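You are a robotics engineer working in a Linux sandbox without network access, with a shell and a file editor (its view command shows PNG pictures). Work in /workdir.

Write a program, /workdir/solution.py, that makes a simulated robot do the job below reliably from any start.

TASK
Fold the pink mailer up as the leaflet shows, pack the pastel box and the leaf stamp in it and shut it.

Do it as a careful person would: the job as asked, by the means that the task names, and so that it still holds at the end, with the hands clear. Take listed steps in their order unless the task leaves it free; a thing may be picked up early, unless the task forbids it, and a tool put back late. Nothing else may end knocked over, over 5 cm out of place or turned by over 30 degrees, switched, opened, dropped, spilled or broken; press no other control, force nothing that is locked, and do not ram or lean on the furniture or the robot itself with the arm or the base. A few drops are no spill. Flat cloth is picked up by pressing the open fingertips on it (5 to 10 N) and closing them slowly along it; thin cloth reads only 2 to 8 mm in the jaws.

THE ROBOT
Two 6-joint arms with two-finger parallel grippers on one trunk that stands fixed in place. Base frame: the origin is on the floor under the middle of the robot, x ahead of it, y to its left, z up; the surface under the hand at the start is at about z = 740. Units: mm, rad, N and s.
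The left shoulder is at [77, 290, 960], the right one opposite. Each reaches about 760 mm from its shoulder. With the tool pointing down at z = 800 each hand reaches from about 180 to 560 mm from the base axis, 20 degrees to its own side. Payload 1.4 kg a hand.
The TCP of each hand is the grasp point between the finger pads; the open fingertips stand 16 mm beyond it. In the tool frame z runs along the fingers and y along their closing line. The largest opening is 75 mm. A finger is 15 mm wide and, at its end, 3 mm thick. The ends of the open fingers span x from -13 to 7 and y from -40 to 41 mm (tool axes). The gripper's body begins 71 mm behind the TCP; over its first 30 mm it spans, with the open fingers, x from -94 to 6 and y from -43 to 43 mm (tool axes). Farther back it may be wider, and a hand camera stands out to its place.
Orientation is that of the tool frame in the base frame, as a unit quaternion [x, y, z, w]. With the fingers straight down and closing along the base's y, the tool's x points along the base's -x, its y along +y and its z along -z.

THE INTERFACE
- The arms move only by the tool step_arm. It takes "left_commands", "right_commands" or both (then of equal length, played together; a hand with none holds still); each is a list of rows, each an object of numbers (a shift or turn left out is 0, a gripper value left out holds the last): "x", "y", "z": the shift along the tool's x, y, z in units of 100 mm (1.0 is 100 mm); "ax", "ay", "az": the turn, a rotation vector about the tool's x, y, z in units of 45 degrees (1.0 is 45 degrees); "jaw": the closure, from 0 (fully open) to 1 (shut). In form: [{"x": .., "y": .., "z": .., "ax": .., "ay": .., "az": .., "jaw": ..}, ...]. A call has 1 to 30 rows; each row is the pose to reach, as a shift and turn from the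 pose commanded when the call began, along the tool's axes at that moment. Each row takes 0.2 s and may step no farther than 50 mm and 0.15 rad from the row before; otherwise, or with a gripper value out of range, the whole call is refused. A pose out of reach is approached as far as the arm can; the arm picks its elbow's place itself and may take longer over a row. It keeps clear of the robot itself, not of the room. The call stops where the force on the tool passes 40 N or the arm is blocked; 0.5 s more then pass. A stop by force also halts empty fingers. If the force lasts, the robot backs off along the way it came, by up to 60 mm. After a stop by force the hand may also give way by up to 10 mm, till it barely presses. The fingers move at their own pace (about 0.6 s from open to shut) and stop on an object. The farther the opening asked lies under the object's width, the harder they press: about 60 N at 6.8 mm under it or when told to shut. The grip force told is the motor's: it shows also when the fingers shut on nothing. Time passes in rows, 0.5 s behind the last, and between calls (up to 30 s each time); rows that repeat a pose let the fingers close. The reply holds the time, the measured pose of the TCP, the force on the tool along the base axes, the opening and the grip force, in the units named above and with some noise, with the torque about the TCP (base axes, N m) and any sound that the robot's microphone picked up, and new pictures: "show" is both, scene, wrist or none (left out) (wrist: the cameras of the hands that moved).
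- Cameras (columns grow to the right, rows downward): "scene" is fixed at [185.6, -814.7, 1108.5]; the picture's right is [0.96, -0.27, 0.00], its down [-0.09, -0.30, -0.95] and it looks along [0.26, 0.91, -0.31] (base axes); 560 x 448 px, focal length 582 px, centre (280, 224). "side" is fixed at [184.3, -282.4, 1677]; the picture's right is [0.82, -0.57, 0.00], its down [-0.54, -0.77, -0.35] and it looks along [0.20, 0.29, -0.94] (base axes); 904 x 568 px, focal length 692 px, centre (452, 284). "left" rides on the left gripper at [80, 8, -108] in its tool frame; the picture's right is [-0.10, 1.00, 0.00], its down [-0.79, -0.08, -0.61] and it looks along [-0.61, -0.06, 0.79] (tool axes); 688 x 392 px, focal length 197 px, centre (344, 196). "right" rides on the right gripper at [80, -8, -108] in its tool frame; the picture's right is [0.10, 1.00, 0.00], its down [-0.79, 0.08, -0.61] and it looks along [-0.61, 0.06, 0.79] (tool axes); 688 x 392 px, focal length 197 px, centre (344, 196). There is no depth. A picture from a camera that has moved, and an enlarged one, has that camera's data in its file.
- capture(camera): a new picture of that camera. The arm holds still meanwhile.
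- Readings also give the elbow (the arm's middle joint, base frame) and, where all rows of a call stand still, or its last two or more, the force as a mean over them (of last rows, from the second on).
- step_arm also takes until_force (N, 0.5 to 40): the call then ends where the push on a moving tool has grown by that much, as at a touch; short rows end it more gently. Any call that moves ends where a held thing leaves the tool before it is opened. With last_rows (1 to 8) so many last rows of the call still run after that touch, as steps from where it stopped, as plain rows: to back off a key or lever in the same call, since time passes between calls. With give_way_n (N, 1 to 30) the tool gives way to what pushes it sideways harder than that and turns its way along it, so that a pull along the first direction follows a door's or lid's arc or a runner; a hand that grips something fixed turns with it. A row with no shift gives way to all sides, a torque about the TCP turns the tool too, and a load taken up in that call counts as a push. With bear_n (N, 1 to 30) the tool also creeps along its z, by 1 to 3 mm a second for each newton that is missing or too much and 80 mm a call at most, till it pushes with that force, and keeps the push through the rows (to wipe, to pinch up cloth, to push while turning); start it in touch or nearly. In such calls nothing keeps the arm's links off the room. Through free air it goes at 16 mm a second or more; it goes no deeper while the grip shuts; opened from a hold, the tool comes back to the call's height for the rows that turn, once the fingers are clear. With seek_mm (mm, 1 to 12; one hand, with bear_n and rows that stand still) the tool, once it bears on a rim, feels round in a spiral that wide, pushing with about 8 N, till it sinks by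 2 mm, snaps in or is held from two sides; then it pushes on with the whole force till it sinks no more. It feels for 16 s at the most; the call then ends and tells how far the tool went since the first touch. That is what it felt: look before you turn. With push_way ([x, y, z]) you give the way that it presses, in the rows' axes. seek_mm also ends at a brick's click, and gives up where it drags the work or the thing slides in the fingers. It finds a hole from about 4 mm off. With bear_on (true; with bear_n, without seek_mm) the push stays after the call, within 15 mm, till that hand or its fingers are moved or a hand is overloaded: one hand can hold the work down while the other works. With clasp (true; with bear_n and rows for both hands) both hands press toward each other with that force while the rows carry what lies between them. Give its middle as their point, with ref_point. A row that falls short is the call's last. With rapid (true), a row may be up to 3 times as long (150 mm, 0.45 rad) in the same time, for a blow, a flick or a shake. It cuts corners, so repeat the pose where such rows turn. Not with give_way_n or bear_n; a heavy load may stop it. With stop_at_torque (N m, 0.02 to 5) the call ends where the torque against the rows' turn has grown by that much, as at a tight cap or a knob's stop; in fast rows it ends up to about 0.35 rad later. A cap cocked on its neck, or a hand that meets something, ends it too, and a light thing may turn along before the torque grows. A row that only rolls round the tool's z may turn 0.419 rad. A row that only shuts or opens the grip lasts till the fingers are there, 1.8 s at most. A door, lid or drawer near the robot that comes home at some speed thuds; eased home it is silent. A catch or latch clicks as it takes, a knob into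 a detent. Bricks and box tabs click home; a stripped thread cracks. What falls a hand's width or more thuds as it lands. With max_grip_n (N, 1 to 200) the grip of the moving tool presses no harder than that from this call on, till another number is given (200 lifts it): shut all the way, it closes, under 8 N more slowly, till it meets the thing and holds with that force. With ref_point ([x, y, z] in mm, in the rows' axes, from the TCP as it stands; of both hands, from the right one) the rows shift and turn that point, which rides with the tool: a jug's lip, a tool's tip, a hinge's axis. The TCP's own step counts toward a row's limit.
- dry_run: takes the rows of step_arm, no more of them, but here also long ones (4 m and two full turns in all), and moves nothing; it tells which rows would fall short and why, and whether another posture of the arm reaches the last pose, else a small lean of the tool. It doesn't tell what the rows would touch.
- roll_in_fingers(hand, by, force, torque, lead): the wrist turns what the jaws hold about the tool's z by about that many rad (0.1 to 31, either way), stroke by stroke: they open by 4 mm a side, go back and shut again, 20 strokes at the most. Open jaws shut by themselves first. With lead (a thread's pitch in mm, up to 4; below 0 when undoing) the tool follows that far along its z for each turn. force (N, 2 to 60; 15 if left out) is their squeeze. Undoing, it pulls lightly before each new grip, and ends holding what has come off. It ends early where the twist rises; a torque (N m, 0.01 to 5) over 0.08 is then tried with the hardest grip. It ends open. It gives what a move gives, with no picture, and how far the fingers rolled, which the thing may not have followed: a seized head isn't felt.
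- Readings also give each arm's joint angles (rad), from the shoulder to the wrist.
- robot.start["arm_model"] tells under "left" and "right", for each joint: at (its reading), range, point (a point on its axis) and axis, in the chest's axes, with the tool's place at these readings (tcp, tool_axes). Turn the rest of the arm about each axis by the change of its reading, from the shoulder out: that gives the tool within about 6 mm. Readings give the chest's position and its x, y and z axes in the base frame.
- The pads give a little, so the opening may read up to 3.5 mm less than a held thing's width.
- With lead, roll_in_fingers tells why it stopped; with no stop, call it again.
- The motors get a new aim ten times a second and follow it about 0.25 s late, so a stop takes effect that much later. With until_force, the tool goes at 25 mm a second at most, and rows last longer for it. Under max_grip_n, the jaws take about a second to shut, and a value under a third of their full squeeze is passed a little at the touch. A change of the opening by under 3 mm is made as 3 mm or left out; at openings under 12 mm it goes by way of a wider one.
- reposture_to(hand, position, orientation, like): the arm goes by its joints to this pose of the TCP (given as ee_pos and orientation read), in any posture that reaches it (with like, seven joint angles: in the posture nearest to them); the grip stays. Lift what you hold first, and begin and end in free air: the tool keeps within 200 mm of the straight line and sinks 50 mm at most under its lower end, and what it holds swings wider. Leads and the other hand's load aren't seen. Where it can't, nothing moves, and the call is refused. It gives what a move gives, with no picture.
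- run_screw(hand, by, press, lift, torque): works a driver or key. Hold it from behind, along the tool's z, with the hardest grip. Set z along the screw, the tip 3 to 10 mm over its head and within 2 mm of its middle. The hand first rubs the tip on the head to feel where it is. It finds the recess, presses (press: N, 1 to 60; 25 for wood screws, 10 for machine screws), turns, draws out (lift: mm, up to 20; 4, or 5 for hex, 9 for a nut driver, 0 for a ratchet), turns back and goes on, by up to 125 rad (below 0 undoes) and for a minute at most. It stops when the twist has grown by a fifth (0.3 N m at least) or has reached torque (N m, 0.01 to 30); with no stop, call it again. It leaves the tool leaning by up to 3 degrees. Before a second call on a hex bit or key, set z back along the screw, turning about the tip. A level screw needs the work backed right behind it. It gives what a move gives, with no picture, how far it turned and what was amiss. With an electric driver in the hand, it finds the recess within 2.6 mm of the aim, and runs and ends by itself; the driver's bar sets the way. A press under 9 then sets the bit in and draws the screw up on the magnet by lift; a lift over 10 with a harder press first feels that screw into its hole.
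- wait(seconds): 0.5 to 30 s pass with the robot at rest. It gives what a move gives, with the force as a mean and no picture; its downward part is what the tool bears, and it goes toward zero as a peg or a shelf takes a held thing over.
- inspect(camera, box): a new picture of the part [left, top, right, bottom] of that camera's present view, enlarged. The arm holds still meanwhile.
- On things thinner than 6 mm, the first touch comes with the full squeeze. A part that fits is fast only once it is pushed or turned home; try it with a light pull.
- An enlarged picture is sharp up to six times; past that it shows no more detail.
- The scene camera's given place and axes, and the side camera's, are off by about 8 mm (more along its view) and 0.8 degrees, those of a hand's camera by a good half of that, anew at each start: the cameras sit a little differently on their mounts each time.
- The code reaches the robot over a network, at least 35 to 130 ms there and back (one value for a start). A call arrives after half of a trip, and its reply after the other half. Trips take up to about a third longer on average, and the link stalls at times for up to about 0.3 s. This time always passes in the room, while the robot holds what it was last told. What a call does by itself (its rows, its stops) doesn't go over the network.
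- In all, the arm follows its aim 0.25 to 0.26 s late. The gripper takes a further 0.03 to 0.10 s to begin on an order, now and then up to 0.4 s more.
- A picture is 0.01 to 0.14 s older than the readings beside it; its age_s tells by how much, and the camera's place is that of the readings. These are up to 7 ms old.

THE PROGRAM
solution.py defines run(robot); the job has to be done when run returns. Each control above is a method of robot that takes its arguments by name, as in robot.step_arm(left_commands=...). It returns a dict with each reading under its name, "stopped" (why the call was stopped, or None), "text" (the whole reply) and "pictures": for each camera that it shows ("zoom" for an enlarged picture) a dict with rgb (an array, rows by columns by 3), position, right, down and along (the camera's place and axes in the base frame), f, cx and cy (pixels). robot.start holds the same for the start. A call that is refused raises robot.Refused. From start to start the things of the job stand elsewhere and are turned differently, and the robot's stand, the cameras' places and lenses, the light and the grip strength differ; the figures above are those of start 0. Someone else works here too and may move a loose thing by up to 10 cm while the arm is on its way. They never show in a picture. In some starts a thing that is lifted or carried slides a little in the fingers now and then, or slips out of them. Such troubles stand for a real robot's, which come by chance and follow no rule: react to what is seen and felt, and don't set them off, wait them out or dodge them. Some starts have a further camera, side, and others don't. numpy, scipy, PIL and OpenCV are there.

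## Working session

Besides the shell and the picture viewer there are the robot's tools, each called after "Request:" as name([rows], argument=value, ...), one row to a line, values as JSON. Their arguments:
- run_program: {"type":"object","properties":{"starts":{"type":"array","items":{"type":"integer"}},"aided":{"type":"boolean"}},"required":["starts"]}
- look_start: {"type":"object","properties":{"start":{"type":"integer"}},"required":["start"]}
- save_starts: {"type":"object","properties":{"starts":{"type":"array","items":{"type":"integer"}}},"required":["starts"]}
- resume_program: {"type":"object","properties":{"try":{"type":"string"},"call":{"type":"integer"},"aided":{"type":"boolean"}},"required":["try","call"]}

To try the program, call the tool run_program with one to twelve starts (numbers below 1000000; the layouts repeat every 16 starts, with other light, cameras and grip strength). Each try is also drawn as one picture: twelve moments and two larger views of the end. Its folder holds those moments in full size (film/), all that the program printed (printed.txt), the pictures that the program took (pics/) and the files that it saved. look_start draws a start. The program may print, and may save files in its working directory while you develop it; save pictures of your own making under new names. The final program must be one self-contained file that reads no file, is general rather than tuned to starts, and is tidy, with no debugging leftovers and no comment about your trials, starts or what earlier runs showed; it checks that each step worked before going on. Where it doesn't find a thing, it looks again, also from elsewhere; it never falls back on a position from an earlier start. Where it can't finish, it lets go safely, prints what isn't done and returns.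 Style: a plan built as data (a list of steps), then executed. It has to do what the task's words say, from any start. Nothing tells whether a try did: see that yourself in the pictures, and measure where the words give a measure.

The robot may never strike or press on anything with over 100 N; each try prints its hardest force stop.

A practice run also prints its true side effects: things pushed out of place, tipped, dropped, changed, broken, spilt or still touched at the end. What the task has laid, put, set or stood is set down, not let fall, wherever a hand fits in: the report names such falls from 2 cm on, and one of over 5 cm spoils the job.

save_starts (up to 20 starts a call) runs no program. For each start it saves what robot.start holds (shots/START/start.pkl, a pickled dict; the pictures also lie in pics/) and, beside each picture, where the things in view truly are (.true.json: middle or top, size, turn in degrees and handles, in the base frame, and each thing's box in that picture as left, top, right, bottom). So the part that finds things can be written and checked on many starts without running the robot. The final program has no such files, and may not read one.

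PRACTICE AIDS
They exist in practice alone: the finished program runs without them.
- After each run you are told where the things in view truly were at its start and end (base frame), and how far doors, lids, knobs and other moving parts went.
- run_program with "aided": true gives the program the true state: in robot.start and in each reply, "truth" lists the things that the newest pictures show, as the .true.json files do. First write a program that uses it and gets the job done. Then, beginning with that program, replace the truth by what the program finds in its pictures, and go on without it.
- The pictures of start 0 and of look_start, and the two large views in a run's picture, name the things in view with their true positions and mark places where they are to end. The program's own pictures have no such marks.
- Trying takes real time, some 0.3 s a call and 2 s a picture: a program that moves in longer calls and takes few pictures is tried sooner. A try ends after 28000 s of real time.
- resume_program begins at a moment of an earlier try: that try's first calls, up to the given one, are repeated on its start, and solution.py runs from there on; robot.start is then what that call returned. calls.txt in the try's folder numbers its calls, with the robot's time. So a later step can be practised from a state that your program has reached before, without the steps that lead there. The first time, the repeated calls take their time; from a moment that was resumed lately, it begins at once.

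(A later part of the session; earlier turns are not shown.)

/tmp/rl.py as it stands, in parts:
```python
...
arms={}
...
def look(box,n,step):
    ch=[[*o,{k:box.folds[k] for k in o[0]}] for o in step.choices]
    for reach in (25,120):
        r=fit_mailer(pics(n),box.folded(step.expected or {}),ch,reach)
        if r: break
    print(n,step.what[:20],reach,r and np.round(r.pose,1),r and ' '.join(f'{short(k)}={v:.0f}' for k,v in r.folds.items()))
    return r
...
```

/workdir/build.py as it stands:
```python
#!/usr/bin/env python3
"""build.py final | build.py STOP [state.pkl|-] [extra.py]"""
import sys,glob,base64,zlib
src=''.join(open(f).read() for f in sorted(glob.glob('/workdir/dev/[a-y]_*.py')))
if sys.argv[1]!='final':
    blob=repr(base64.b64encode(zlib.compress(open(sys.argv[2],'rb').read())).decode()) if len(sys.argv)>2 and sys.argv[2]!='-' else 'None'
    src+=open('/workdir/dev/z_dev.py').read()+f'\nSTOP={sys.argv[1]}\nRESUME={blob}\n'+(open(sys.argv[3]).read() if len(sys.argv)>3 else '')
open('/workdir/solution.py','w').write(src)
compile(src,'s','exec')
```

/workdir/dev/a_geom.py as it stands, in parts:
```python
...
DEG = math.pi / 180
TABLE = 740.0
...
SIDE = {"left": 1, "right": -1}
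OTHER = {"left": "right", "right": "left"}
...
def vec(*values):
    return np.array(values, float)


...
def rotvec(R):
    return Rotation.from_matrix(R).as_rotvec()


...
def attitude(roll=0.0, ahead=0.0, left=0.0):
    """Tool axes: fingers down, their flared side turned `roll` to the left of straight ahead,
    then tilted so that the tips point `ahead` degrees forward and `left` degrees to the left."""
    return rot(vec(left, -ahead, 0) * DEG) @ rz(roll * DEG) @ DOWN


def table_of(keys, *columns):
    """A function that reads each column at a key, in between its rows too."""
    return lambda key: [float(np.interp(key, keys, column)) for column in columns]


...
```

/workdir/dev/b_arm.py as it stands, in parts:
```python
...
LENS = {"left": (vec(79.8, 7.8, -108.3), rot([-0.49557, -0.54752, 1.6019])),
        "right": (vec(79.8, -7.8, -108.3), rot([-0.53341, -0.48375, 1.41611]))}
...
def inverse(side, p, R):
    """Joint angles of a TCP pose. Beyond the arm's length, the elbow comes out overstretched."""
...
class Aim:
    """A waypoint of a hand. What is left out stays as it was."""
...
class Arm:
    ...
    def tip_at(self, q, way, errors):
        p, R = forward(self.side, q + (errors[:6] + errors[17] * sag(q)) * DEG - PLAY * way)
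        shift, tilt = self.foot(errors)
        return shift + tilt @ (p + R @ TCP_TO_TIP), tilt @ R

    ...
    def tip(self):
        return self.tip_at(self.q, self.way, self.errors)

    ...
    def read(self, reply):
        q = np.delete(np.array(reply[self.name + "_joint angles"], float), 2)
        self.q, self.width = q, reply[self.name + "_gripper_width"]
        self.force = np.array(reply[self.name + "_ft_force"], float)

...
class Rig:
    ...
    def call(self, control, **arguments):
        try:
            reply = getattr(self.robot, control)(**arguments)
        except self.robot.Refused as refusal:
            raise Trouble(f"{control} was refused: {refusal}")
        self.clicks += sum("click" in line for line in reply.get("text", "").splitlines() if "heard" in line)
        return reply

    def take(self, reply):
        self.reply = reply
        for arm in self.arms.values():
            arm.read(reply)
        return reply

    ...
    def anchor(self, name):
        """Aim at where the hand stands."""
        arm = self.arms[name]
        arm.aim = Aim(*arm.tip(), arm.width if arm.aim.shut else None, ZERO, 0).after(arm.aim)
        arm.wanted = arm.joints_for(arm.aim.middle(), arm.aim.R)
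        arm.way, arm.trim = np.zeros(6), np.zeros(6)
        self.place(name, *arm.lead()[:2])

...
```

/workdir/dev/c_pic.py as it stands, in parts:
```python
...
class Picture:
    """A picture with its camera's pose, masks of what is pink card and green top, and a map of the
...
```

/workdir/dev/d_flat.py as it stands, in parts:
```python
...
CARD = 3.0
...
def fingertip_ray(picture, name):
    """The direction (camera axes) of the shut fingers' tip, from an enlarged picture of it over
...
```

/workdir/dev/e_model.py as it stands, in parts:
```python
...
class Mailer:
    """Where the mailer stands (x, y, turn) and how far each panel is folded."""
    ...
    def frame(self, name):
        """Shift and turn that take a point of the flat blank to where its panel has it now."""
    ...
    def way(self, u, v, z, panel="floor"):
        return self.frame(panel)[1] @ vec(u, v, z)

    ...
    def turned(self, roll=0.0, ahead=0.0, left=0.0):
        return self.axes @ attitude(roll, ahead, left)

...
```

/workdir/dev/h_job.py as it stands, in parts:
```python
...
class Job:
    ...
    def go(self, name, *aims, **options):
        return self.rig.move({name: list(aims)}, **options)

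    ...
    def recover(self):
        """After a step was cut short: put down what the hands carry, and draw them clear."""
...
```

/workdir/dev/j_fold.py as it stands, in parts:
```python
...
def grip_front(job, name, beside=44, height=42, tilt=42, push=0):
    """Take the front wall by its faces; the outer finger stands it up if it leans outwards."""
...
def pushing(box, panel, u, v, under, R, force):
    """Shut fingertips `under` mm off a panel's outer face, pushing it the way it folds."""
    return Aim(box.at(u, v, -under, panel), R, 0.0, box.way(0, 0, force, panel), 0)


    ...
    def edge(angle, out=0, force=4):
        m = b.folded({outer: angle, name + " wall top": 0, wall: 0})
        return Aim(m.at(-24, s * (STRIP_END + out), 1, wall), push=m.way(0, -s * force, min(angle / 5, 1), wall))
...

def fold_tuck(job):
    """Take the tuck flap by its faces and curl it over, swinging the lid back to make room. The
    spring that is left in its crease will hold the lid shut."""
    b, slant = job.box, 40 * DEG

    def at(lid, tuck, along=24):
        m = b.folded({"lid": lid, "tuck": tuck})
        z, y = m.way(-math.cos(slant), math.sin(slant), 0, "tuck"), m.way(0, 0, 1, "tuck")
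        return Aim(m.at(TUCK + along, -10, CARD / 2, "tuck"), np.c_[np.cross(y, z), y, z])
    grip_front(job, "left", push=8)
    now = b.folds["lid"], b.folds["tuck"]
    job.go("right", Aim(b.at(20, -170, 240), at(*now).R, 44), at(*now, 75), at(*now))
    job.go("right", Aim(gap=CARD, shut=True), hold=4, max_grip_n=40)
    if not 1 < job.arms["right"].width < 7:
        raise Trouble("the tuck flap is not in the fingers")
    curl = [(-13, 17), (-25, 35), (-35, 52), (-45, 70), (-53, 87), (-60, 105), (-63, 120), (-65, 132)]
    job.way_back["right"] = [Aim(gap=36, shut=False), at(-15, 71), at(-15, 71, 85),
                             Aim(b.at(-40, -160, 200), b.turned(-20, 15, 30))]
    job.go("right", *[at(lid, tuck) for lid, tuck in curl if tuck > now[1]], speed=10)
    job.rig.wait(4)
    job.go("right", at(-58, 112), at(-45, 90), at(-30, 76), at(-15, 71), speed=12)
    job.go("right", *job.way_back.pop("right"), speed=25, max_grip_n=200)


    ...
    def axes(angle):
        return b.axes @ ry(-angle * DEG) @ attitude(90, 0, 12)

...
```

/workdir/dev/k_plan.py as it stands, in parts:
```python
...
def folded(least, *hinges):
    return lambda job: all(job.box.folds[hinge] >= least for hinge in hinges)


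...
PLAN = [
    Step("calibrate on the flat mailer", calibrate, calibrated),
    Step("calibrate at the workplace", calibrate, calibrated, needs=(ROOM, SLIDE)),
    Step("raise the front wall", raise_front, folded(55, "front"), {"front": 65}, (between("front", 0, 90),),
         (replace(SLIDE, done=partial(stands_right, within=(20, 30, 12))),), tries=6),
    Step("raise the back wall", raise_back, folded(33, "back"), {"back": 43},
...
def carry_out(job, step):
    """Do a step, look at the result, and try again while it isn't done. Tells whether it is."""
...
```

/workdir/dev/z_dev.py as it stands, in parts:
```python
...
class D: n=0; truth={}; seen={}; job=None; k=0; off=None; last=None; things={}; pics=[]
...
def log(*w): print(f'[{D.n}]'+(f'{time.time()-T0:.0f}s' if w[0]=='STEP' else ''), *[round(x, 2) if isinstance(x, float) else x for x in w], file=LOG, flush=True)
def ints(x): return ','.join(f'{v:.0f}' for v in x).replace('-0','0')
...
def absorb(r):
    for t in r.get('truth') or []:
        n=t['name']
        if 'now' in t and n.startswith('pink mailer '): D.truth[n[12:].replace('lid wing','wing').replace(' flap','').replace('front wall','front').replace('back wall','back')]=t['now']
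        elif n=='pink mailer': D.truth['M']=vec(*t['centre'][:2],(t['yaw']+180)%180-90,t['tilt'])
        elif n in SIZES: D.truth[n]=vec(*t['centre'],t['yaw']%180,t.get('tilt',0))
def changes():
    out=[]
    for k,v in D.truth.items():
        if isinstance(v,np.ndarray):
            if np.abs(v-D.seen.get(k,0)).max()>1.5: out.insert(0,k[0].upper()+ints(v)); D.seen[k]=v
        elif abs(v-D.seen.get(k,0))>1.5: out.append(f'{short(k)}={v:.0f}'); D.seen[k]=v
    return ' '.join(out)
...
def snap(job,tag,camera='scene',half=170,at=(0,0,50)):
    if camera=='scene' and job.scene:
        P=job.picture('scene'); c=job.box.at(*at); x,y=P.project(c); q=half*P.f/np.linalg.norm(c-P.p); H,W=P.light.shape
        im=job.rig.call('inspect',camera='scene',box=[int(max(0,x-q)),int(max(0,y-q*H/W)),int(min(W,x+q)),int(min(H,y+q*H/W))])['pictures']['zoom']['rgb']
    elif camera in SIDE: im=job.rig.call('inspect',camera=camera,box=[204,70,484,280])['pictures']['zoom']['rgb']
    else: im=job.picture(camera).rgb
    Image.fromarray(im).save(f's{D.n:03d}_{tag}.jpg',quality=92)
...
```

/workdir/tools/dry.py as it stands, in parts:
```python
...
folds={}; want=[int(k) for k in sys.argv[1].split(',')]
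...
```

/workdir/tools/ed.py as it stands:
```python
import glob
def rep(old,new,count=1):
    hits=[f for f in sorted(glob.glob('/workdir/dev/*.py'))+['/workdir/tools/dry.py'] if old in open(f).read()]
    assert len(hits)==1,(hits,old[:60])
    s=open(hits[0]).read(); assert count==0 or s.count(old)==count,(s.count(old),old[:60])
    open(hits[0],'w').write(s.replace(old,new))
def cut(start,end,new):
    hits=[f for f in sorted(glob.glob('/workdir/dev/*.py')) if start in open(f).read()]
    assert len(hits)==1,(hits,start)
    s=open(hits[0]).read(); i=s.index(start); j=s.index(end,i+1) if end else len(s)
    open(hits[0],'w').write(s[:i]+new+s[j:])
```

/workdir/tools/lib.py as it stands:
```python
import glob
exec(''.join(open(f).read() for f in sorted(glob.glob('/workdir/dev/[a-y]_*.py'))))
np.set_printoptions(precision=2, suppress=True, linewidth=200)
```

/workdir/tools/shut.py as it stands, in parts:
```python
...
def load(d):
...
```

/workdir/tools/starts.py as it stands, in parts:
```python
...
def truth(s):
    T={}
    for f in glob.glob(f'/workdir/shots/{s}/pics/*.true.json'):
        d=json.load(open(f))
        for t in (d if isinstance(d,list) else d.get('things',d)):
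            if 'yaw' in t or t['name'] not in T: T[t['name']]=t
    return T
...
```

```bash
cd /workdir && cat > /tmp/pk.py <<'E'
exec(open('/tmp/rl.py').read().split("if __name__")[0])
ns=[217,227,245,258,267,280,296,312,326,334,366,398,407,419,431,443]
for n in ns:
    pose=pickle.load(open(f'/tmp/b{n}.pkl','rb'))[0]
    out=[]
    for m,cam in ((n,'left'),(n+1,'right')):
        j=json.load(open(P+f'{m:03d}_{cam}.json')); p=vec(*j['position']); U,_,V=np.linalg.svd(np.array([j['right'],j['down'],j['along']]).T); R=U@V
        arm,(place,axes)=arms[cam],LENS[cam]
        q=inverse(arm.side,p-R@axes.T@place,R@axes.T)
        tp,tR=arm.tip_at(q,arm.way,arm.errors)
        out+=[np.round(tp-vec(-25,SIDE[cam]*200,TABLE+130),1),np.round(rotvec(tR@attitude(0,8,-SIDE[cam]*25).T)/DEG,1)]
    print(n,np.round(pose,1),*out)
E
python3 /tmp/pk.py
```

```text
217 [382.2 -11.1  -5.3] [373.    1.9   2.3] [-0.3 -0.4  0.2] [372.3  -0.4  -3.5] [-0.   0.5 -0.2]
227 [342.9   4.8  -2.5] [339.1  -0.8  -1.4] [-0.2  0.1 -0.2] [339.4   2.1   0.3] [ 0.4 -0.4 -0. ]
245 [346.7   5.9  -2.6] [343.4   6.3  -0.8] [ 0.1 -0.   0.4] [346.    5.4   5. ] [ 0.3 -0.7 -0.1]
258 [346.6   4.1  -2.8] [347.9   3.5   2.4] [-0.3 -1.  -0.6] [346.2   5.7  -0.2] [ 0.1 -0.3 -0. ]
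267 [396.5   2.9  -3.7] [389.5  -0.9  -0.3] [-0.1  0.  -0.3] [390.8  -0.3   0.1] [-0.  -0.3  0.1]
280 [396.8   1.5  -3.7] [395.5   2.4   1.1] [-0.2 -0.6 -0.5] [394.6   2.2  -3.8] [ 0.   0.7 -0.3]
296 [396.6   1.7  -3.6] [396.2   2.5   1.3] [-0.4 -0.5 -0. ] [396.7   4.   -1.8] [-0.   0.3  0.3]
312 [396.8   2.9  -3.4] [397.1   1.9   1.9] [-0.2 -0.5 -0. ] [402.5   5.    4.1] [ 0.4 -1.6  0.5]
326 [402.4   4.7  -5. ] [396.7   1.9   3.2] [ 0.1 -0.7 -0.2] [401.1   5.    3.7] [ 0.3 -1.3  0.4]
334 [397.8   0.9   0.1] [396.7  -1.6  -0.3] [-0.2  0.  -0.4] [401.7   5.5   4.6] [ 0.3 -1.6  0.6]
366 [403.3   1.6  -1.5] [397.4  -0.7   2. ] [-0.1 -0.6 -0.2] [398.4   1.2  -0.6] [ 0.1 -0.1  0.1]
398 [407.1   0.7   0.4] [402.3   0.5   0.2] [-0.1 -0.3 -0. ] [405.9   3.    5.1] [ 0.1 -0.6 -0. ]
407 [356.8   2.5   0.5] [356.8  -1.2  -0.5] [-0.2 -0.1 -0.3] [358.5   1.5   0.4] [ 0.1 -0.2 -0.1]
419 [362.3   0.6  -0.1] [357.    0.8   1.8] [-0.3 -0.6 -0.3] [357.1   2.4  -1.1] [-0.1  0.3  0.1]
431 [366.5  -0.   -0.7] [362.8   0.7   1.5] [-0.3 -0.9 -0.5] [362.8   1.8  -1. ] [0.2 0.4 0.2]
443 [369.8  -0.3  -1.3] [367.   -0.1   1.4] [-0.1 -0.9 -0.5] [366.8   1.3  -0.9] [0.2 0.2 0.2]
```

```bash
cd /workdir && cat > /tmp/x1.py <<'E'
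import pickle
b=pickle.load(open('/tmp/b407.pkl','rb'))
open('/tmp/head.py','w').write(f'''
B407=({list(map(float,b[0]))},{ {k:float(v) for k,v in b[1].items()} })
def begin(robot):
    job=D.job=load(robot,RESUME); job.rig.take(robot.start); absorb(robot.start); changes()
    job.box=Mailer(*B407)
    a=job.arms['right']; a.aim=replace(a.aim,shut=True,gap=CARD)
    job.recover(); job.look(PLAN[11].expected,PLAN[11].choices)
    return job
''')
E
python3 /tmp/x1.py && cat /tmp/head.py > /tmp/extra.py && cat >> /tmp/extra.py <<'E'
def fold_wing(job, name):
    b, s, wing = job.box, SIDE[name], name + " wing"
    table = table_of((-25, 15, 55, 90, 125, 170), (0, 6, 8, 4, -1, -4), (117, 117, 118, 117, 116, 115),
                     (8, 6, 4, 4, 4, 4), (28, 28, 28, 30, 40, 58), (18, 20, 22, 25, 34, 42), (66, 63, 60, 56, 48, 36))

    def at(angle, force=2.3):
        give, v, under, roll, ahead, tilt = table(angle)
        m = b.folded({wing: angle, "lid": b.folds["lid"] + give * min(force, 1)})
        return pushing(m, wing, 152, s * v, under, b.turned(s * roll, ahead, -s * tilt), force)
    grip_front(job, OTHER[name], push=8)
    first, last = at(-25, 0), at(75, 0)
    job.go(name, Aim(first.p + b.way(0, s * 70, 30), first.R, 0), first)
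    job.go(name, *[at(angle) for angle in (-5, 15, 35, 55)],speed=8)
    for angle in (75, 90, 110, 125, 140, 155, 168):
        job.go(name,at(angle),speed=8)
        r=job.rig.call('capture',camera=name)
        m=b.folded({k:D.truth[k] for k in ('lid','back',wing)}); sh,ax=m.frame(wing)
        log('   on wing',angle,ints((job.arms[name].tip()[0]-sh)@ax),changes(),D.truth['M'])
        if angle in (90,125): snap(job,f'w{angle}',name)
    job.go(name,Aim(),hold=14)
    job.go(name, at(140, 0), at(120, 0), at(100, 0), last, Aim(last.p + b.way(0, s * 70, 30)), speed=14)
def run(robot):
    job=begin(robot)
    carry_out(job,replace(PLAN[11],do=partial(fold_wing,name='left'),tries=1))
E
./build.py 12 runs/100_start281/st_377_k11.pkl /tmp/extra.py
```

```text
(no output)
```

Request:
resume_program(try="099_start281", call=375, aided=true)

```text
start 281: the program ran to its end; ended at 935 s after 38 calls; force stops 0; side effects: none; picture: runs/102_start281/film.png
truly, at the start (base frame, mm): pink mailer middle [373.0, 29.0, 741.0], turned -110.0 degrees; pastel box middle [479.0, 321.0, 749.0], turned -139.0 degrees; pink mailer inside top [377.0, 28.0, 743.0], turned -110.0 degrees; leaf stamp middle [497.0, -303.0, 749.0], turned 50.0 degrees; pink mailer right inner wall middle [308.0, -145.0, 741.0], turned to -0.0 degrees (shut 90.0, open 0.0); pink mailer right wall top middle [320.0, -114.0, 741.0], turned to -0.0 degrees (shut 90.0, open 0.0); pink mailer right outer wall middle [332.0, -83.0, 741.0], turned to -0.0 degrees (shut 90.0, open 0.0); pink mailer right front ear middle [260.0, -44.0, 741.0], turned to -0.0 degrees (shut 90.0, open 0.0); pink mailer right back ear middle [411.0, -100.0, 741.0], turned to 0.0 degrees (shut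 90.0, open 0.0); pink mailer right lid wing middle [491.0, -121.0, 741.0], turned to 0.0 degrees (shut 90.0, open 0.0); pink mailer front wall middle [297.0, 58.0, 741.0], turned to 0.0 degrees (shut 90.0, open 0.0); pink mailer back wall middle [450.0, 0.0, 741.0], turned to -0.0 degrees (shut 90.0, open 0.0); pink mailer lid middle [525.0, -28.0, 741.0], turned to -0.0 degrees (shut 90.0, open 0.0); pink mailer left front ear middle [335.0, 158.0, 741.0], turned to -0.0 degrees (shut 90.0, open 0.0); pink mailer left outer wall middle [415.0, 141.0, 741.0], turned to -0.0 degrees (shut 90.0, open 0.0); pink mailer left back ear middle [486.0, 102.0, 741.0], turned to 0.0 degrees (shut 90.0, open 0.0)
truly, at the end (base frame, mm): pink mailer middle [361.0, 11.0, 741.0], turned -89.0 degrees; pastel box middle [478.0, 379.0, 749.0], turned -179.0 degrees; pink mailer inside top [365.0, 11.0, 743.0], turned -89.0 degrees; leaf stamp middle [497.0, -303.0, 749.0], turned 50.0 degrees; pink mailer right lid wing middle [417.0, -87.0, 852.0], turned to -0.2 degrees (shut 90.0, open 0.0); pink mailer left lid wing middle [393.0, 97.0, 853.0], turned to 68.3 degrees (shut 90.0, open 0.0); pink mailer right wall top middle [363.0, -74.0, 802.0], turned to 93.6 degrees (shut 90.0, open 0.0); pink mailer left wall top middle [360.0, 96.0, 802.0], turned to 92.5 degrees (shut 90.0, open 0.0); pink mailer right outer wall middle [363.0, -78.0, 772.0], turned to 89.6 degrees (shut 90.0, open 0.0); pink mailer left outer wall middle [360.0, 99.0, 772.0], turned to 89.5 degrees (shut 90.0, open 0.0); pink mailer left front ear middle [331.0, 95.0, 770.0], turned to 89.4 degrees (shut 90.0, open 0.0); pink mailer right inner wall middle [363.0, -71.0, 772.0], turned to 85.7 degrees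 (shut 90.0, open 0.0); pink mailer left inner wall middle [360.0, 92.0, 773.0], turned to 86.8 degrees (shut 90.0, open 0.0); pink mailer right back ear middle [392.0, -74.0, 771.0], turned to 89.4 degrees (shut 90.0, open 0.0); pink mailer lid middle [415.0, 12.0, 852.0], turned to -1.1 degrees (shut 90.0, open 0.0); pink mailer tuck flap middle [418.0, 12.0, 929.0], turned to -0.0 degrees (shut 90.0, open 0.0)
truly, parts that move: pink mailer right inner wall turns from 90 (shut) to 0 (open) degrees: -0 at the start, -0 to 85.7 on the way, 85.7 at the end; pink mailer right wall top turns from 90 (shut) to 0 (open) degrees: -0 at the start, -0 to 93.7 on the way, 93.6 at the end; pink mailer right outer wall turns from 90 (shut) to 0 (open) degrees: -0 at the start, -0 to 89.6 on the way, 89.6 at the end; pink mailer right front ear turns from 90 (shut) to 0 (open) degrees: -0 at the start, -0 to -0 on the way, -0 at the end; pink mailer right back ear turns from 90 (shut) to 0 (open) degrees: 0 at the start, 0 to 89.4 on the way, 89.4 at the end; pink mailer right lid wing turns from 90 (shut) to 0 (open) degrees: 0 at the start, -0.3 to 0 on the way, -0.2 at the end; pink mailer front wall turns from 90 (shut) to 0 (open) degrees: 0 at the start, 0 to 90.3 on the way, 90.3 at the end; pink mailer back wall turns from 90 (shut) to 0 (open) degrees: -0 at the start, -0 to 89.4 on the way, 89.3 at the end
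```

```bash
cd /workdir && cat runs/102_start281/log.txt | cut -c1-200; cat runs/102_start281/printed.txt; ls runs/102_start281
```

```text
[379]   park 11 B=89 L=-1 lw=70 | L -25,200,128 m -2,0,-2 f 0,0,1
[382]   let_go 4  | R -49,-43,44 m 0,0,2 f 0,1,-1 w24.8
[387] LOOK 362,1,0 err [ 3.  -9.6 -0.8] L=-1-1 lbe=89-4 lw=70-3 ri=86+3 2s
[387]30s STEP 11 fold the left wing
[388]   grip_front 7  | R -53,-45,42 m -1,-1,0 f 0,0,0 w28.0
[389]   grip_front 8  | R -53,-46,41 m -1,-2,-1 f 0,0,-7 w2.4
[390]   fold_wing 11  | L 77,109,102 m 0,0,0 f -1,0,0
[391]   fold_wing 12  | L 5,100,100 m -11,-5,2 f 0,0,0
[392]   fold_wing 14 lw=72 | L 2,88,101 m -8,-5,2 f 1,-1,0
[393]    on wing 75 149,129,7  [360.  11.   2.   0.]
[394]   fold_wing 14 L=-3 lw=83 | L 1,79,101 m -8,-4,2 f 1,-1,0
[395]    on wing 90 148,130,6  [360.  11.   1.   0.]
[397]   fold_wing 14 L=-4 lw=100 | L 6,64,103 m -6,-4,1 f 2,-1,0
[398]    on wing 110 148,130,5  [360.  11.   1.   0.]
[399]   fold_wing 14 M361,11,1,0 lw=110 | L 11,55,104 m -6,-4,1 f 3,-2,-1
[400]    on wing 125 148,130,5  [361.  11.   1.   0.]
[402]   fold_wing 14 B=87 L=-7 lw=122 | L 18,47,104 m -6,-4,0 f 2,0,0
[403]    on wing 140 147,129,4  [361.  11.   1.   0.]
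[404]   fold_wing 14 lw=133 | L 28,40,105 m -5,-4,1 f 3,0,0
[405]    on wing 155 149,128,4  [361.  11.   1.   0.]
[406]   fold_wing 14 lw=143 | L 35,35,104 m -6,-6,1 f 3,1,0
[407]    on wing 168 149,127,4  [361.  11.   1.   0.]
[408]   fold_wing 19  | L 36,35,104 m -5,-6,1 f 3,1,0
[409]   fold_wing 20 B=89 L=-1 lw=68 | L 13,163,133 m -1,0,0 f -1,0,0
[411]   let_go 4  | R -52,-44,42 m 0,0,0 f 0,0,0 w24.8
[415] LOOK 364,2,0 err [ 3.1 -9.3 -1.1] L=-1-1 lbe=89-4 lw=68-3 ri=86+3 2s
calls.txt
film
film.png
log.txt
look_387.pkl
look_415.pkl
pics
printed.txt
s396_w90.jpg
s401_w125.jpg
solution.py
st_387_k11.pkl
```

```bash
cd /workdir && cat /tmp/head.py > /tmp/extra.py && cat >> /tmp/extra.py <<'E'
def fold_wing(job, name):
    b, s, wing = job.box, SIDE[name], name + " wing"
    table = table_of((-25, 15, 55, 90, 125, 170), (0, 6, 8, 4, -1, -4), (117, 117, 118, 117, 116, 115),
                     (8, 6, 4, 4, 4, 4), (28, 28, 28, 30, 40, 58), (18, 20, 22, 25, 34, 42), (66, 63, 60, 56, 48, 36))
    now=b.folds[wing]; again=now>25
    def at(angle, force=2.3):
        give, v, under, roll, ahead, tilt = table(angle)
        if again: force, give, v = force*np.clip((angle-now)/70,0,1.1), min(give,0), v-5
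        m = b.folded({wing: angle, "lid": b.folds["lid"] + give * min(force, 1)})
        return pushing(m, wing, 152+5*again, s * v, under, b.turned(s * roll, ahead, -s * tilt), force)
    grip_front(job, OTHER[name], push=8)
    first, last = at(-25, 0), at(75, 0)
    job.go(name, Aim(first.p + b.way(0, s * 70, 30), first.R, 0), first)
    job.go(name, *[at(angle) for angle in (-5, 15)],speed=8)
    for angle in (35, 55, 75, 90, 110, 125, 140, 155, 168):
        job.go(name,at(angle),speed=8)
        r=job.rig.call('capture',camera=name)
        m=b.folded({k:D.truth[k] for k in ('lid','back',wing)}); sh,ax=m.frame(wing)
        log('   on wing',angle,ints((job.arms[name].tip()[0]-sh)@ax),D.truth['M'],D.truth['lid'],D.truth[wing])
    job.go(name,Aim(),hold=14)
    job.go(name, at(140, 0), at(120, 0), at(100, 0), last, Aim(last.p + b.way(0, s * 70, 30)), speed=14)
def run(robot):
    job=begin(robot)
    carry_out(job,replace(PLAN[11],do=partial(fold_wing,name='left'),tries=1))
    carry_out(job,replace(PLAN[12],do=partial(fold_wing,name='right'),tries=1))
E
./build.py 12 runs/100_start281/st_377_k11.pkl /tmp/extra.py
```

```text
(no output)
```

Request:
resume_program(try="099_start281", call=375, aided=true)

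```text
start 281: the program ran to its end; ended at 979 s after 70 calls; force stops 0; side effects: none; picture: runs/103_start281/film.png
truly, at the start (base frame, mm): pink mailer middle [373.0, 29.0, 741.0], turned -110.0 degrees; pastel box middle [479.0, 321.0, 749.0], turned -139.0 degrees; pink mailer inside top [377.0, 28.0, 743.0], turned -110.0 degrees; leaf stamp middle [497.0, -303.0, 749.0], turned 50.0 degrees; pink mailer right inner wall middle [308.0, -145.0, 741.0], turned to -0.0 degrees (shut 90.0, open 0.0); pink mailer right wall top middle [320.0, -114.0, 741.0], turned to -0.0 degrees (shut 90.0, open 0.0); pink mailer right outer wall middle [332.0, -83.0, 741.0], turned to -0.0 degrees (shut 90.0, open 0.0); pink mailer right front ear middle [260.0, -44.0, 741.0], turned to -0.0 degrees (shut 90.0, open 0.0); pink mailer right back ear middle [411.0, -100.0, 741.0], turned to 0.0 degrees (shut 90.0, open 0.0); pink mailer right lid wing middle [491.0, -121.0, 741.0], turned to 0.0 degrees (shut 90.0, open 0.0); pink mailer front wall middle [297.0, 58.0, 741.0], turned to 0.0 degrees (shut 90.0, open 0.0); pink mailer back wall middle [450.0, 0.0, 741.0], turned to -0.0 degrees (shut 90.0, open 0.0); pink mailer lid middle [525.0, -28.0, 741.0], turned to -0.0 degrees (shut 90.0, open 0.0); pink mailer left front ear middle [335.0, 158.0, 741.0], turned to -0.0 degrees (shut 90.0, open 0.0); pink mailer left outer wall middle [415.0, 141.0, 741.0], turned to -0.0 degrees (shut 90.0, open 0.0); pink mailer left back ear middle [486.0, 102.0, 741.0], turned to 0.0 degrees (shut 90.0, open 0.0)
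truly, at the end (base frame, mm): pink mailer middle [362.0, 11.0, 741.0], turned -89.0 degrees; pastel box middle [478.0, 379.0, 749.0], turned -179.0 degrees; pink mailer inside top [366.0, 11.0, 743.0], turned -89.0 degrees; leaf stamp middle [497.0, -303.0, 749.0], turned 50.0 degrees; pink mailer left lid wing middle [393.0, 87.0, 853.0], turned to 93.0 degrees (shut 90.0, open 0.0); pink mailer left wall top middle [360.0, 96.0, 802.0], turned to 92.5 degrees (shut 90.0, open 0.0); pink mailer right lid wing middle [396.0, -63.0, 853.0], turned to 96.9 degrees (shut 90.0, open 0.0); pink mailer right wall top middle [364.0, -75.0, 802.0], turned to 93.6 degrees (shut 90.0, open 0.0); pink mailer left outer wall middle [360.0, 99.0, 772.0], turned to 89.5 degrees (shut 90.0, open 0.0); pink mailer right outer wall middle [364.0, -78.0, 772.0], turned to 89.6 degrees (shut 90.0, open 0.0); pink mailer left inner wall middle [361.0, 92.0, 773.0], turned to 86.8 degrees (shut 90.0, open 0.0); pink mailer right inner wall middle [364.0, -71.0, 772.0], turned to 85.7 degrees (shut 90.0, open 0.0); pink mailer lid middle [417.0, 12.0, 852.0], turned to -1.5 degrees (shut 90.0, open 0.0); pink mailer tuck flap middle [419.0, 12.0, 929.0], turned to -0.0 degrees (shut 90.0, open 0.0); pink mailer front wall middle [311.0, 10.0, 772.0], turned to 90.2 degrees (shut 90.0, open 0.0); pink mailer back wall middle [414.0, 12.0, 772.0], turned to 89.2 degrees (shut 90.0, open 0.0)
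truly, parts that move: pink mailer right inner wall turns from 90 (shut) to 0 (open) degrees: -0 at the start, -0 to 85.7 on the way, 85.7 at the end; pink mailer right wall top turns from 90 (shut) to 0 (open) degrees: -0 at the start, -0 to 93.7 on the way, 93.6 at the end; pink mailer right outer wall turns from 90 (shut) to 0 (open) degrees: -0 at the start, -0 to 89.6 on the way, 89.6 at the end; pink mailer right front ear turns from 90 (shut) to 0 (open) degrees: -0 at the start, -0 to 89.4 on the way, 89.4 at the end; pink mailer right back ear turns from 90 (shut) to 0 (open) degrees: 0 at the start, 0 to 89.4 on the way, 89.4 at the end; pink mailer right lid wing turns from 90 (shut) to 0 (open) degrees: 0 at the start, -0.3 to 168.2 on the way, 96.9 at the end; pink mailer front wall turns from 90 (shut) to 0 (open) degrees: 0 at the start, 0 to 91.3 on the way, 90.2 at the end; pink mailer back wall turns from 90 (shut) to 0 (open) degrees: -0 at the start, -0 to 91.3 on the way, 89.2 at the end
```

```bash
cd /workdir && cat runs/103_start281/log.txt | cut -c1-200; cat runs/103_start281/printed.txt
```

```text
[379]   park 11 B=89 L=-1 lw=68 | L -24,201,129 m -1,1,-1 f 0,0,-1
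[382]   let_go 4  | R -49,-43,44 m 0,0,2 f 0,1,-1 w24.8
[387] LOOK 362,2,0 err [ 3.1 -9.1 -0.7] L=-1-0 lbe=89-4 lw=68-2 ri=86+3 2s
[387]28s STEP 11 fold the left wing
[388]   grip_front 7  | R -53,-44,42 m -1,0,0 f 0,0,0 w24.8
[389]   grip_front 8 M361,11,1,0 | R -53,-45,41 m -2,-1,-1 f 0,0,-7 w2.4
[390]   fold_wing 12  | L 74,104,106 m -2,0,-1 f 0,0,0
[391]   fold_wing 13  | L 50,113,108 m 0,0,1 f 0,0,0
[392]   fold_wing 15  | L 36,110,108 m -1,0,0 f 1,0,0
[393]    on wing 35 157,105,-22 [361.  11.   1.   0.] -0.9 68.2
[394]   fold_wing 15  | L 25,103,108 m -1,1,1 f 1,-1,-1
[395]    on wing 55 158,113,-12 [361.  11.   1.   0.] -0.9 68.2
[396]   fold_wing 15 lw=78 | L 18,92,108 m -1,0,1 f 1,-2,-1
[397]    on wing 75 158,114,-6 [361.  11.   1.   0.] -0.9 77.9
[398]   fold_wing 15 lw=91 | L 15,82,108 m -2,-1,1 f 0,-1,-1
[399]    on wing 90 157,116,-4 [361.  11.   1.   0.] -0.9 90.9
[400]   fold_wing 15 lw=109 | L 18,69,110 m 0,-2,3 f 1,-1,0
[401]    on wing 110 159,114,-2 [361.  11.   1.   0.] -0.9 108.6
[402]   fold_wing 15 lw=123 | L 23,60,112 m 2,-2,4 f 1,-1,0
[403]    on wing 125 161,112,-1 [361.  11.   1.   0.] -0.9 122.6
[404]   fold_wing 15 lw=134 | L 30,54,112 m 2,-1,4 f 1,-1,0
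[405]    on wing 140 161,111,1 [361.  11.   1.   0.] -2.5 133.9
[406]   fold_wing 15 L=-4 lw=148 | L 39,50,111 m 4,0,3 f 2,-2,-1
[407]    on wing 155 160,110,0 [361.  11.   1.   0.] -4.2 148.2
[408]   fold_wing 15 lw=160 | L 47,47,113 m 5,1,5 f 1,0,0
[409]    on wing 168 162,110,0 [361.  11.   1.   0.] -5.1 160.1
[410]   fold_wing 19  | L 48,47,113 m 5,1,5 f 1,0,0
[411]   fold_wing 20 L=-2 lw=93 | L 19,162,139 m 0,0,1 f 0,0,0
[413]   let_go 4  | R -52,-44,42 m -1,0,0 f 0,0,0 w24.8
[417] LOOK 364,1,0 err [ 3.3 -9.7 -1.3] L=-1-1 lbe=89-4 lw=93-4 ri=86+3 3s
[417]90s STEP 11 fold the right wing
[418]   grip_front 7  | L -53,45,41 m -2,1,-1 f 0,-1,0 w25.2
[419]   grip_front 8  | L -51,45,41 m 1,1,-1 f 0,0,-7 w2.8
[420]   fold_wing 12  | R 75,-110,103 m -2,-1,1 f 1,1,1
[421]   fold_wing 13 rw=15 B=91 L=4 | R 39,-115,102 m -6,3,0 f -2,-1,0
[422]   fold_wing 15 rw=26 | R 30,-115,102 m 1,-1,2 f -2,1,0
[423]    on wing 35 154,-117,-1 [361.  10.   0.   1.] 5.3 25.8
[424]   fold_wing 15 rw=51 | R 17,-105,102 m 0,0,4 f -1,2,0
[425]    on wing 55 155,-117,-2 [361.  10.   0.   1.] 5.3 51.1
[426]   fold_wing 15 rw=76 | R 9,-92,103 m -1,1,4 f -1,2,-1
[427]    on wing 75 156,-117,-4 [361.  10.   0.   1.] 3.0 76.3
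[428]   fold_wing 15 rw=92 L=1 | R 6,-82,104 m -3,1,4 f 1,3,-1
[429]    on wing 90 156,-119,-5 [361.  10.   0.   0.] 1.4 92.0
[430]   fold_wing 15 rw=112 L=-0 | R 12,-68,107 m 0,1,5 f 1,2,0
[431]    on wing 110 157,-117,-5 [361.  10.   1.   0.] -0.2 112.7
[432]   fold_wing 15 rw=126 | R 19,-60,108 m 1,0,5 f 2,3,-1
[433]    on wing 125 158,-114,-3 [362.  10.   1.   0.] -1.1 125.5
[434]   fold_wing 15 rw=138 L=-3 | R 25,-52,107 m 1,-1,3 f 3,3,-1
[435]    on wing 140 155,-116,-4 [362.  11.   1.   0.] -2.9 138.2
[436]   fold_wing 15 rw=155 B=89 | R 35,-46,108 m 2,-1,5 f 3,2,-1
[437]    on wing 155 156,-114,-5 [362.  11.   1.   0.] -3.5 154.7
[438]   fold_wing 15 rw=168 | R 43,-43,103 m 2,-2,0 f 2,1,0
[439]    on wing 168 152,-113,-5 [362.  11.   1.   0.] -3.7 168.2
[440]   fold_wing 19  | R 43,-43,104 m 2,-2,1 f 2,1,-1
[441]   fold_wing 20 rw=97 | R 13,-163,134 m -2,0,1 f 1,0,0
[443]   let_go 4  | L -51,43,41 m 1,-1,-1 f 0,0,0 w24.8
[447] LOOK 366,1,0 err [ 3.5 -9.5 -0.8] L=-2+0 lbe=89-4 lw=93-3 rw=97+4 ri=86+3 2s
```

```bash
cd /workdir && python3 - <<'E'
import sys; sys.path.insert(0,'tools')
from ed import *
cut("def fold_wing(job, name):","    grip_front(job, OTHER[name], push=8)",'''def fold_wing(job, name):
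    """Sweep a wing round, nearly flat against the lid, which gives way a little meanwhile. A wing that
    is part way there hardly resists at first: it is pushed gently, or the fingers would pass its edge."""
    b, s, wing = job.box, SIDE[name], name + " wing"
    table = table_of((-25, 15, 55, 90, 125, 170), (0, 6, 8, 4, -1, -4), (116, 116, 115, 114, 115, 115),
                     (8, 6, 4, 4, 4, 4), (28, 28, 28, 30, 40, 58), (18, 20, 22, 25, 34, 42), (66, 63, 60, 56, 48, 36))

    def at(angle, force=2.4):
        give, v, under, roll, ahead, tilt = table(angle)
        if b.folds[wing] > 25:
            force, give, v = force * np.clip((angle - b.folds[wing]) / 70, 0, 1.1), min(give, 0), v - 2
        m = b.folded({wing: angle, "lid": b.folds["lid"] + give * min(force, 1)})
        return pushing(m, wing, 156, s * v, under, b.turned(s * roll, ahead, -s * tilt), force)
''')
E
python3 - <<'E'
h=open('/tmp/head.py').read().split('def begin')[0]
old=open('/workdir/old/v099/j_fold.py').read()
old=old[old.index('def fold_wing'):old.index('def fold_tuck')]
run='''
def run(robot):
    job=D.job=load(robot,RESUME); job.rig.take(robot.start); absorb(robot.start); changes()
    job.box=Mailer(*B407)
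    for n in SIDE: job.rig.anchor(n)
    carry_out(job,replace(PLAN[11],do=partial(fold_wing,name='left'),tries=TRIES))
    if TRIES>1: carry_out(job,PLAN[12])
'''
open('/tmp/extra_old.py','w').write(h+old+run+'TRIES=1\n')
open('/tmp/extra_new.py','w').write(h+run+'TRIES=3\n')
E
./build.py 12 runs/100_start281/st_377_k11.pkl /tmp/extra_old.py
```

```text
(no output)
```

Request:
resume_program(try="099_start281", call=370, aided=true)

```text
start 281: the program ran to its end; ended at 893 s after 14 calls; force stops 0; side effects: none; picture: runs/104_start281/film.png
truly, at the start (base frame, mm): pink mailer middle [373.0, 29.0, 741.0], turned -110.0 degrees; pastel box middle [479.0, 321.0, 749.0], turned -139.0 degrees; pink mailer inside top [377.0, 28.0, 743.0], turned -110.0 degrees; leaf stamp middle [497.0, -303.0, 749.0], turned 50.0 degrees; pink mailer right inner wall middle [308.0, -145.0, 741.0], turned to -0.0 degrees (shut 90.0, open 0.0); pink mailer right wall top middle [320.0, -114.0, 741.0], turned to -0.0 degrees (shut 90.0, open 0.0); pink mailer right outer wall middle [332.0, -83.0, 741.0], turned to -0.0 degrees (shut 90.0, open 0.0); pink mailer right front ear middle [260.0, -44.0, 741.0], turned to -0.0 degrees (shut 90.0, open 0.0); pink mailer right back ear middle [411.0, -100.0, 741.0], turned to 0.0 degrees (shut 90.0, open 0.0); pink mailer right lid wing middle [491.0, -121.0, 741.0], turned to 0.0 degrees (shut 90.0, open 0.0); pink mailer front wall middle [297.0, 58.0, 741.0], turned to 0.0 degrees (shut 90.0, open 0.0); pink mailer back wall middle [450.0, 0.0, 741.0], turned to -0.0 degrees (shut 90.0, open 0.0); pink mailer lid middle [525.0, -28.0, 741.0], turned to -0.0 degrees (shut 90.0, open 0.0); pink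 mailer left front ear middle [335.0, 158.0, 741.0], turned to -0.0 degrees (shut 90.0, open 0.0); pink mailer left outer wall middle [415.0, 141.0, 741.0], turned to -0.0 degrees (shut 90.0, open 0.0); pink mailer left back ear middle [486.0, 102.0, 741.0], turned to 0.0 degrees (shut 90.0, open 0.0)
truly, at the end (base frame, mm): pink mailer middle [355.0, 11.0, 741.0], turned -88.0 degrees; pastel box middle [478.0, 379.0, 749.0], turned -179.0 degrees; pink mailer inside top [359.0, 11.0, 743.0], turned -88.0 degrees; leaf stamp middle [497.0, -303.0, 749.0], turned 50.0 degrees; pink mailer right lid wing middle [412.0, -86.0, 852.0], turned to -0.3 degrees (shut 90.0, open 0.0); pink mailer left lid wing middle [385.0, 88.0, 853.0], turned to 94.1 degrees (shut 90.0, open 0.0); pink mailer right wall top middle [358.0, -74.0, 802.0], turned to 93.9 degrees (shut 90.0, open 0.0); pink mailer left wall top middle [352.0, 97.0, 802.0], turned to 92.7 degrees (shut 90.0, open 0.0); pink mailer right outer wall middle [358.0, -77.0, 772.0], turned to 89.6 degrees (shut 90.0, open 0.0); pink mailer right front ear middle [329.0, -75.0, 770.0], turned to 89.4 degrees (shut 90.0, open 0.0); pink mailer left outer wall middle [352.0, 100.0, 772.0], turned to 89.5 degrees (shut 90.0, open 0.0); pink mailer left front ear middle [324.0, 96.0, 770.0], turned to 89.4 degrees (shut 90.0, open 0.0); pink mailer right inner wall middle [357.0, -70.0, 772.0], turned to 85.4 degrees (shut 90.0, open 0.0); pink mailer left inner wall middle [352.0, 93.0, 773.0], turned to 86.6 degrees (shut 90.0, open 0.0); pink mailer right back ear middle [387.0, -73.0, 771.0], turned to 89.4 degrees (shut 90.0, open 0.0); pink mailer left back ear middle [382.0, 97.0, 771.0], turned to 89.4 degrees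 (shut 90.0, open 0.0)
truly, parts that move: pink mailer right inner wall turns from 90 (shut) to 0 (open) degrees: -0 at the start, -0 to 105.1 on the way, 85.4 at the end; pink mailer right wall top turns from 90 (shut) to 0 (open) degrees: -0 at the start, -0 to 99.4 on the way, 93.9 at the end; pink mailer right outer wall turns from 90 (shut) to 0 (open) degrees: -0 at the start, -0.2 to 90.4 on the way, 89.6 at the end; pink mailer right front ear turns from 90 (shut) to 0 (open) degrees: -0 at the start, -27.6 to 156.6 on the way, 89.4 at the end; pink mailer right back ear turns from 90 (shut) to 0 (open) degrees: 0 at the start, -28 to 156.4 on the way, 89.4 at the end; pink mailer right lid wing turns from 90 (shut) to 0 (open) degrees: 0 at the start, -0.3 to 1.2 on the way, -0.3 at the end; pink mailer front wall turns from 90 (shut) to 0 (open) degrees: 0 at the start, 0 to 148.1 on the way, 90.3 at the end; pink mailer back wall turns from 90 (shut) to 0 (open) degrees: -0 at the start, -0.1 to 148.4 on the way, 89.3 at the end
```

```bash
cd /workdir && cat runs/104_start281/log.txt | cut -c1-200; cat runs/104_start281/printed.txt; ./build.py 12 runs/100_start281/st_377_k11.pkl /tmp/extra_new.py
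```

```text
[379]842s STEP 11 fold the left wing
[380]   grip_front 7  | R -53,-45,42 m -1,-1,0 f 0,1,-1 w28.0
[381]   grip_front 8 M355,11,1,0 | R -53,-46,40 m -2,-2,-2 f 0,0,-7 w2.4
[382]   fold_wing 12  | L 76,109,103 m -1,0,0 f 0,0,-1
[384]   fold_wing 13 L=-4 lw=167 | L 46,40,109 m 4,0,7 f 2,-1,0
[385]   fold_wing 14 L=-2 lw=94 | L 15,162,131 m 0,-1,0 f -1,1,1
[387]   let_go 4  | R -50,-45,42 m 1,-1,0 f 0,1,-1 w24.8
[391] LOOK 358,2,0 err [ 3.1 -9.3 -1.6] L=-2+1 lbe=89-4 lw=94-3 ri=85+4 3s
```

```bash
cd /workdir && sed -n '/def fingertip_ray/,/^def fit_arms/p' dev/d_flat.py; ls runs/100_start281/pics | grep png | head -75 | tr '\n' ' '; cat > /tmp/rc.py <<'E'
exec(open('/workdir/tools/lib.py').read())
import pickle,json,os,sys
from PIL import Image
d=pickle.load(open('/workdir/runs/100_start281/st_377_k11.pkl','rb'))[0]
def pic(P,f,cam):
    j=json.load(open(P+f+'.json')); j['rgb']=np.array(Image.open(P+f+'.png').convert('RGB'))
    return Picture(j,d['casts'][cam],cam)
for run in ('099','100'):
    P=f'/workdir/runs/{run}_start281/pics/'
    z=sorted(f[:-4] for f in os.listdir(P) if f.endswith('zoom.png'))[:4]
    for f,cam in zip(z,('left','right')*2):
        r=fingertip_ray(pic(P,f,cam),cam); print(run,f,cam,None if r is None else np.round(r*150,2))
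E
python3 /tmp/rc.py
```

```text
def fingertip_ray(picture, name):
    """The direction (camera axes) of the shut fingers' tip, from an enlarged picture of it over
    the card; None if it isn't clear."""
    axes = LENS[name][1]
    red = cv2.GaussianBlur(picture.smooth[..., 0] - picture.smooth[..., 1], (0, 0), 1.2)
    card, finger = cv2.dilate(red, np.ones((17, 17))), cv2.erode(red, np.ones((17, 17)))
    dark = (red < 15) | ((finger < 15) & (red < (card + finger) / 2))
    dark = cv2.morphologyEx((dark & ~picture.green).astype(np.uint8), cv2.MORPH_OPEN, np.ones((7, 7)))
    count, labels, stats, _ = cv2.connectedComponentsWithStats(dark)
    if count < 2:
        return None
    y, x = np.nonzero(labels == 1 + stats[1:, cv2.CC_STAT_AREA].argmax())
    rays = np.c_[(np.c_[x, y] - picture.c) / picture.f, np.ones(len(x))] @ axes.T
    outward, across = (rays[:, :2] / rays[:, 2:]).T
    cap = across[outward > outward.max() - 0.012]
    if not 0.02 < np.ptp(cap) < 0.06:
        return None
    return unit(axes.T @ vec(outward.max(), cap.mean(), 1))


def fit_arms(arms, pose, views, rays, touches):
000_left.png 000_right.png 000_scene.png 000_side.png 004_left.png 005_right.png 006_scene.png 008_left.png 011_left.png 013_left.png 015_left.png 018_left.png 020_left.png 023_left.png 025_left.png 028_left.png 032_right.png 034_right.png 037_right.png 039_right.png 041_right.png 044_right.png 046_right.png 049_right.png 051_right.png 056_zoom.png 058_left.png 063_zoom.png 066_right.png 069_scene.png 073_left.png 074_right.png 075_left.png 077_right.png 078_scene.png 081_left.png 097_left.png 104_left.png 106_left.png 107_right.png 108_scene.png 118_left.png 119_right.png 120_scene.png 124_left.png 125_right.png 126_scene.png 128_left.png 130_left.png 132_left.png 135_left.png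 137_left.png 139_left.png 142_left.png 144_left.png 146_left.png 150_right.png 152_right.png 154_right.png 156_right.png 158_right.png 161_right.png 163_right.png 165_right.png 167_right.png 171_zoom.png 174_left.png 178_zoom.png 180_right.png 184_scene.png 187_left.png 188_right.png 189_left.png 191_right.png 192_scene.png 099 056_zoom left [  0.45 -17.68 148.95]
099 063_zoom right [  0.69 -17.86 148.93]
099 167_zoom left [  0.45 -17.66 148.96]
099 174_zoom right [  0.67 -17.85 148.93]
100 056_zoom left [  0.44 -17.67 148.95]
100 063_zoom right [  0.69 -17.85 148.93]
100 171_zoom left [  0.45 -17.67 148.96]
100 178_zoom right [  0.68 -17.86 148.93]
```

```bash
cd /workdir && sed -i "s/    job.box=Mailer(\*B407)/    job.box=Mailer(*B407).folded({'lid':8})/" /tmp/extra_new.py && grep -n "lid':8" /tmp/extra_new.py && ./build.py 12 runs/100_start281/st_377_k11.pkl /tmp/extra_new.py
```

```text
6:    job.box=Mailer(*B407).folded({'lid':8})
```

Request:
resume_program(try="099_start281", call=370, aided=true)

```text
start 281: the program ran to its end; ended at 930 s after 26 calls; force stops 0; side effects: none; picture: runs/105_start281/film.png
truly, at the start (base frame, mm): pink mailer middle [373.0, 29.0, 741.0], turned -110.0 degrees; pastel box middle [479.0, 321.0, 749.0], turned -139.0 degrees; pink mailer inside top [377.0, 28.0, 743.0], turned -110.0 degrees; leaf stamp middle [497.0, -303.0, 749.0], turned 50.0 degrees; pink mailer right inner wall middle [308.0, -145.0, 741.0], turned to -0.0 degrees (shut 90.0, open 0.0); pink mailer right wall top middle [320.0, -114.0, 741.0], turned to -0.0 degrees (shut 90.0, open 0.0); pink mailer right outer wall middle [332.0, -83.0, 741.0], turned to -0.0 degrees (shut 90.0, open 0.0); pink mailer right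 front ear middle [260.0, -44.0, 741.0], turned to -0.0 degrees (shut 90.0, open 0.0); pink mailer right back ear middle [411.0, -100.0, 741.0], turned to 0.0 degrees (shut 90.0, open 0.0); pink mailer right lid wing middle [491.0, -121.0, 741.0], turned to 0.0 degrees (shut 90.0, open 0.0); pink mailer front wall middle [297.0, 58.0, 741.0], turned to 0.0 degrees (shut 90.0, open 0.0); pink mailer back wall middle [450.0, 0.0, 741.0], turned to -0.0 degrees (shut 90.0, open 0.0); pink mailer lid middle [525.0, -28.0, 741.0], turned to -0.0 degrees (shut 90.0, open 0.0); pink mailer left front ear middle [335.0, 158.0, 741.0], turned to -0.0 degrees (shut 90.0, open 0.0); pink mailer left outer wall middle [415.0, 141.0, 741.0], turned to -0.0 degrees (shut 90.0, open 0.0); pink mailer left back ear middle [486.0, 102.0, 741.0], turned to 0.0 degrees (shut 90.0, open 0.0)
truly, at the end (base frame, mm): pink mailer middle [358.0, 12.0, 741.0], turned -87.0 degrees; pastel box middle [478.0, 379.0, 749.0], turned -179.0 degrees; pink mailer inside top [362.0, 12.0, 743.0], turned -87.0 degrees; leaf stamp middle [497.0, -303.0, 749.0], turned 50.0 degrees; pink mailer left lid wing middle [386.0, 90.0, 853.0], turned to 91.2 degrees (shut 90.0, open 0.0); pink mailer left wall top middle [354.0, 97.0, 802.0], turned to 92.5 degrees (shut 90.0, open 0.0); pink mailer right lid wing middle [393.0, -62.0, 853.0], turned to 93.6 degrees (shut 90.0, open 0.0); pink mailer right wall top middle [362.0, -73.0, 802.0], turned to 93.5 degrees (shut 90.0, open 0.0); pink mailer left outer wall middle [354.0, 100.0, 772.0], turned to 89.5 degrees (shut 90.0, open 0.0); pink mailer left inner wall middle [354.0, 93.0, 773.0], turned to 86.8 degrees (shut 90.0, open 0.0); pink mailer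 right outer wall middle [362.0, -77.0, 772.0], turned to 89.6 degrees (shut 90.0, open 0.0); pink mailer right inner wall middle [362.0, -69.0, 772.0], turned to 85.8 degrees (shut 90.0, open 0.0); pink mailer lid middle [412.0, 14.0, 852.0], turned to -1.5 degrees (shut 90.0, open 0.0); pink mailer tuck flap middle [415.0, 15.0, 929.0], turned to -0.0 degrees (shut 90.0, open 0.0); pink mailer front wall middle [307.0, 10.0, 772.0], turned to 90.1 degrees (shut 90.0, open 0.0); pink mailer back wall middle [410.0, 14.0, 772.0], turned to 89.3 degrees (shut 90.0, open 0.0)
truly, parts that move: pink mailer right inner wall turns from 90 (shut) to 0 (open) degrees: -0 at the start, -0 to 85.8 on the way, 85.8 at the end; pink mailer right wall top turns from 90 (shut) to 0 (open) degrees: -0 at the start, -0 to 94 on the way, 93.5 at the end; pink mailer right outer wall turns from 90 (shut) to 0 (open) degrees: -0 at the start, -0 to 89.6 on the way, 89.6 at the end; pink mailer right front ear turns from 90 (shut) to 0 (open) degrees: -0 at the start, -0 to -0 on the way, -0 at the end; pink mailer right back ear turns from 90 (shut) to 0 (open) degrees: 0 at the start, 0 to 0 on the way, 0 at the end; pink mailer right lid wing turns from 90 (shut) to 0 (open) degrees: 0 at the start, -0.3 to 166.2 on the way, 93.6 at the end; pink mailer front wall turns from 90 (shut) to 0 (open) degrees: 0 at the start, 0 to 90.1 on the way, 90.1 at the end; pink mailer back wall turns from 90 (shut) to 0 (open) degrees: -0 at the start, -0 to 89.8 on the way, 89.3 at the end
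```

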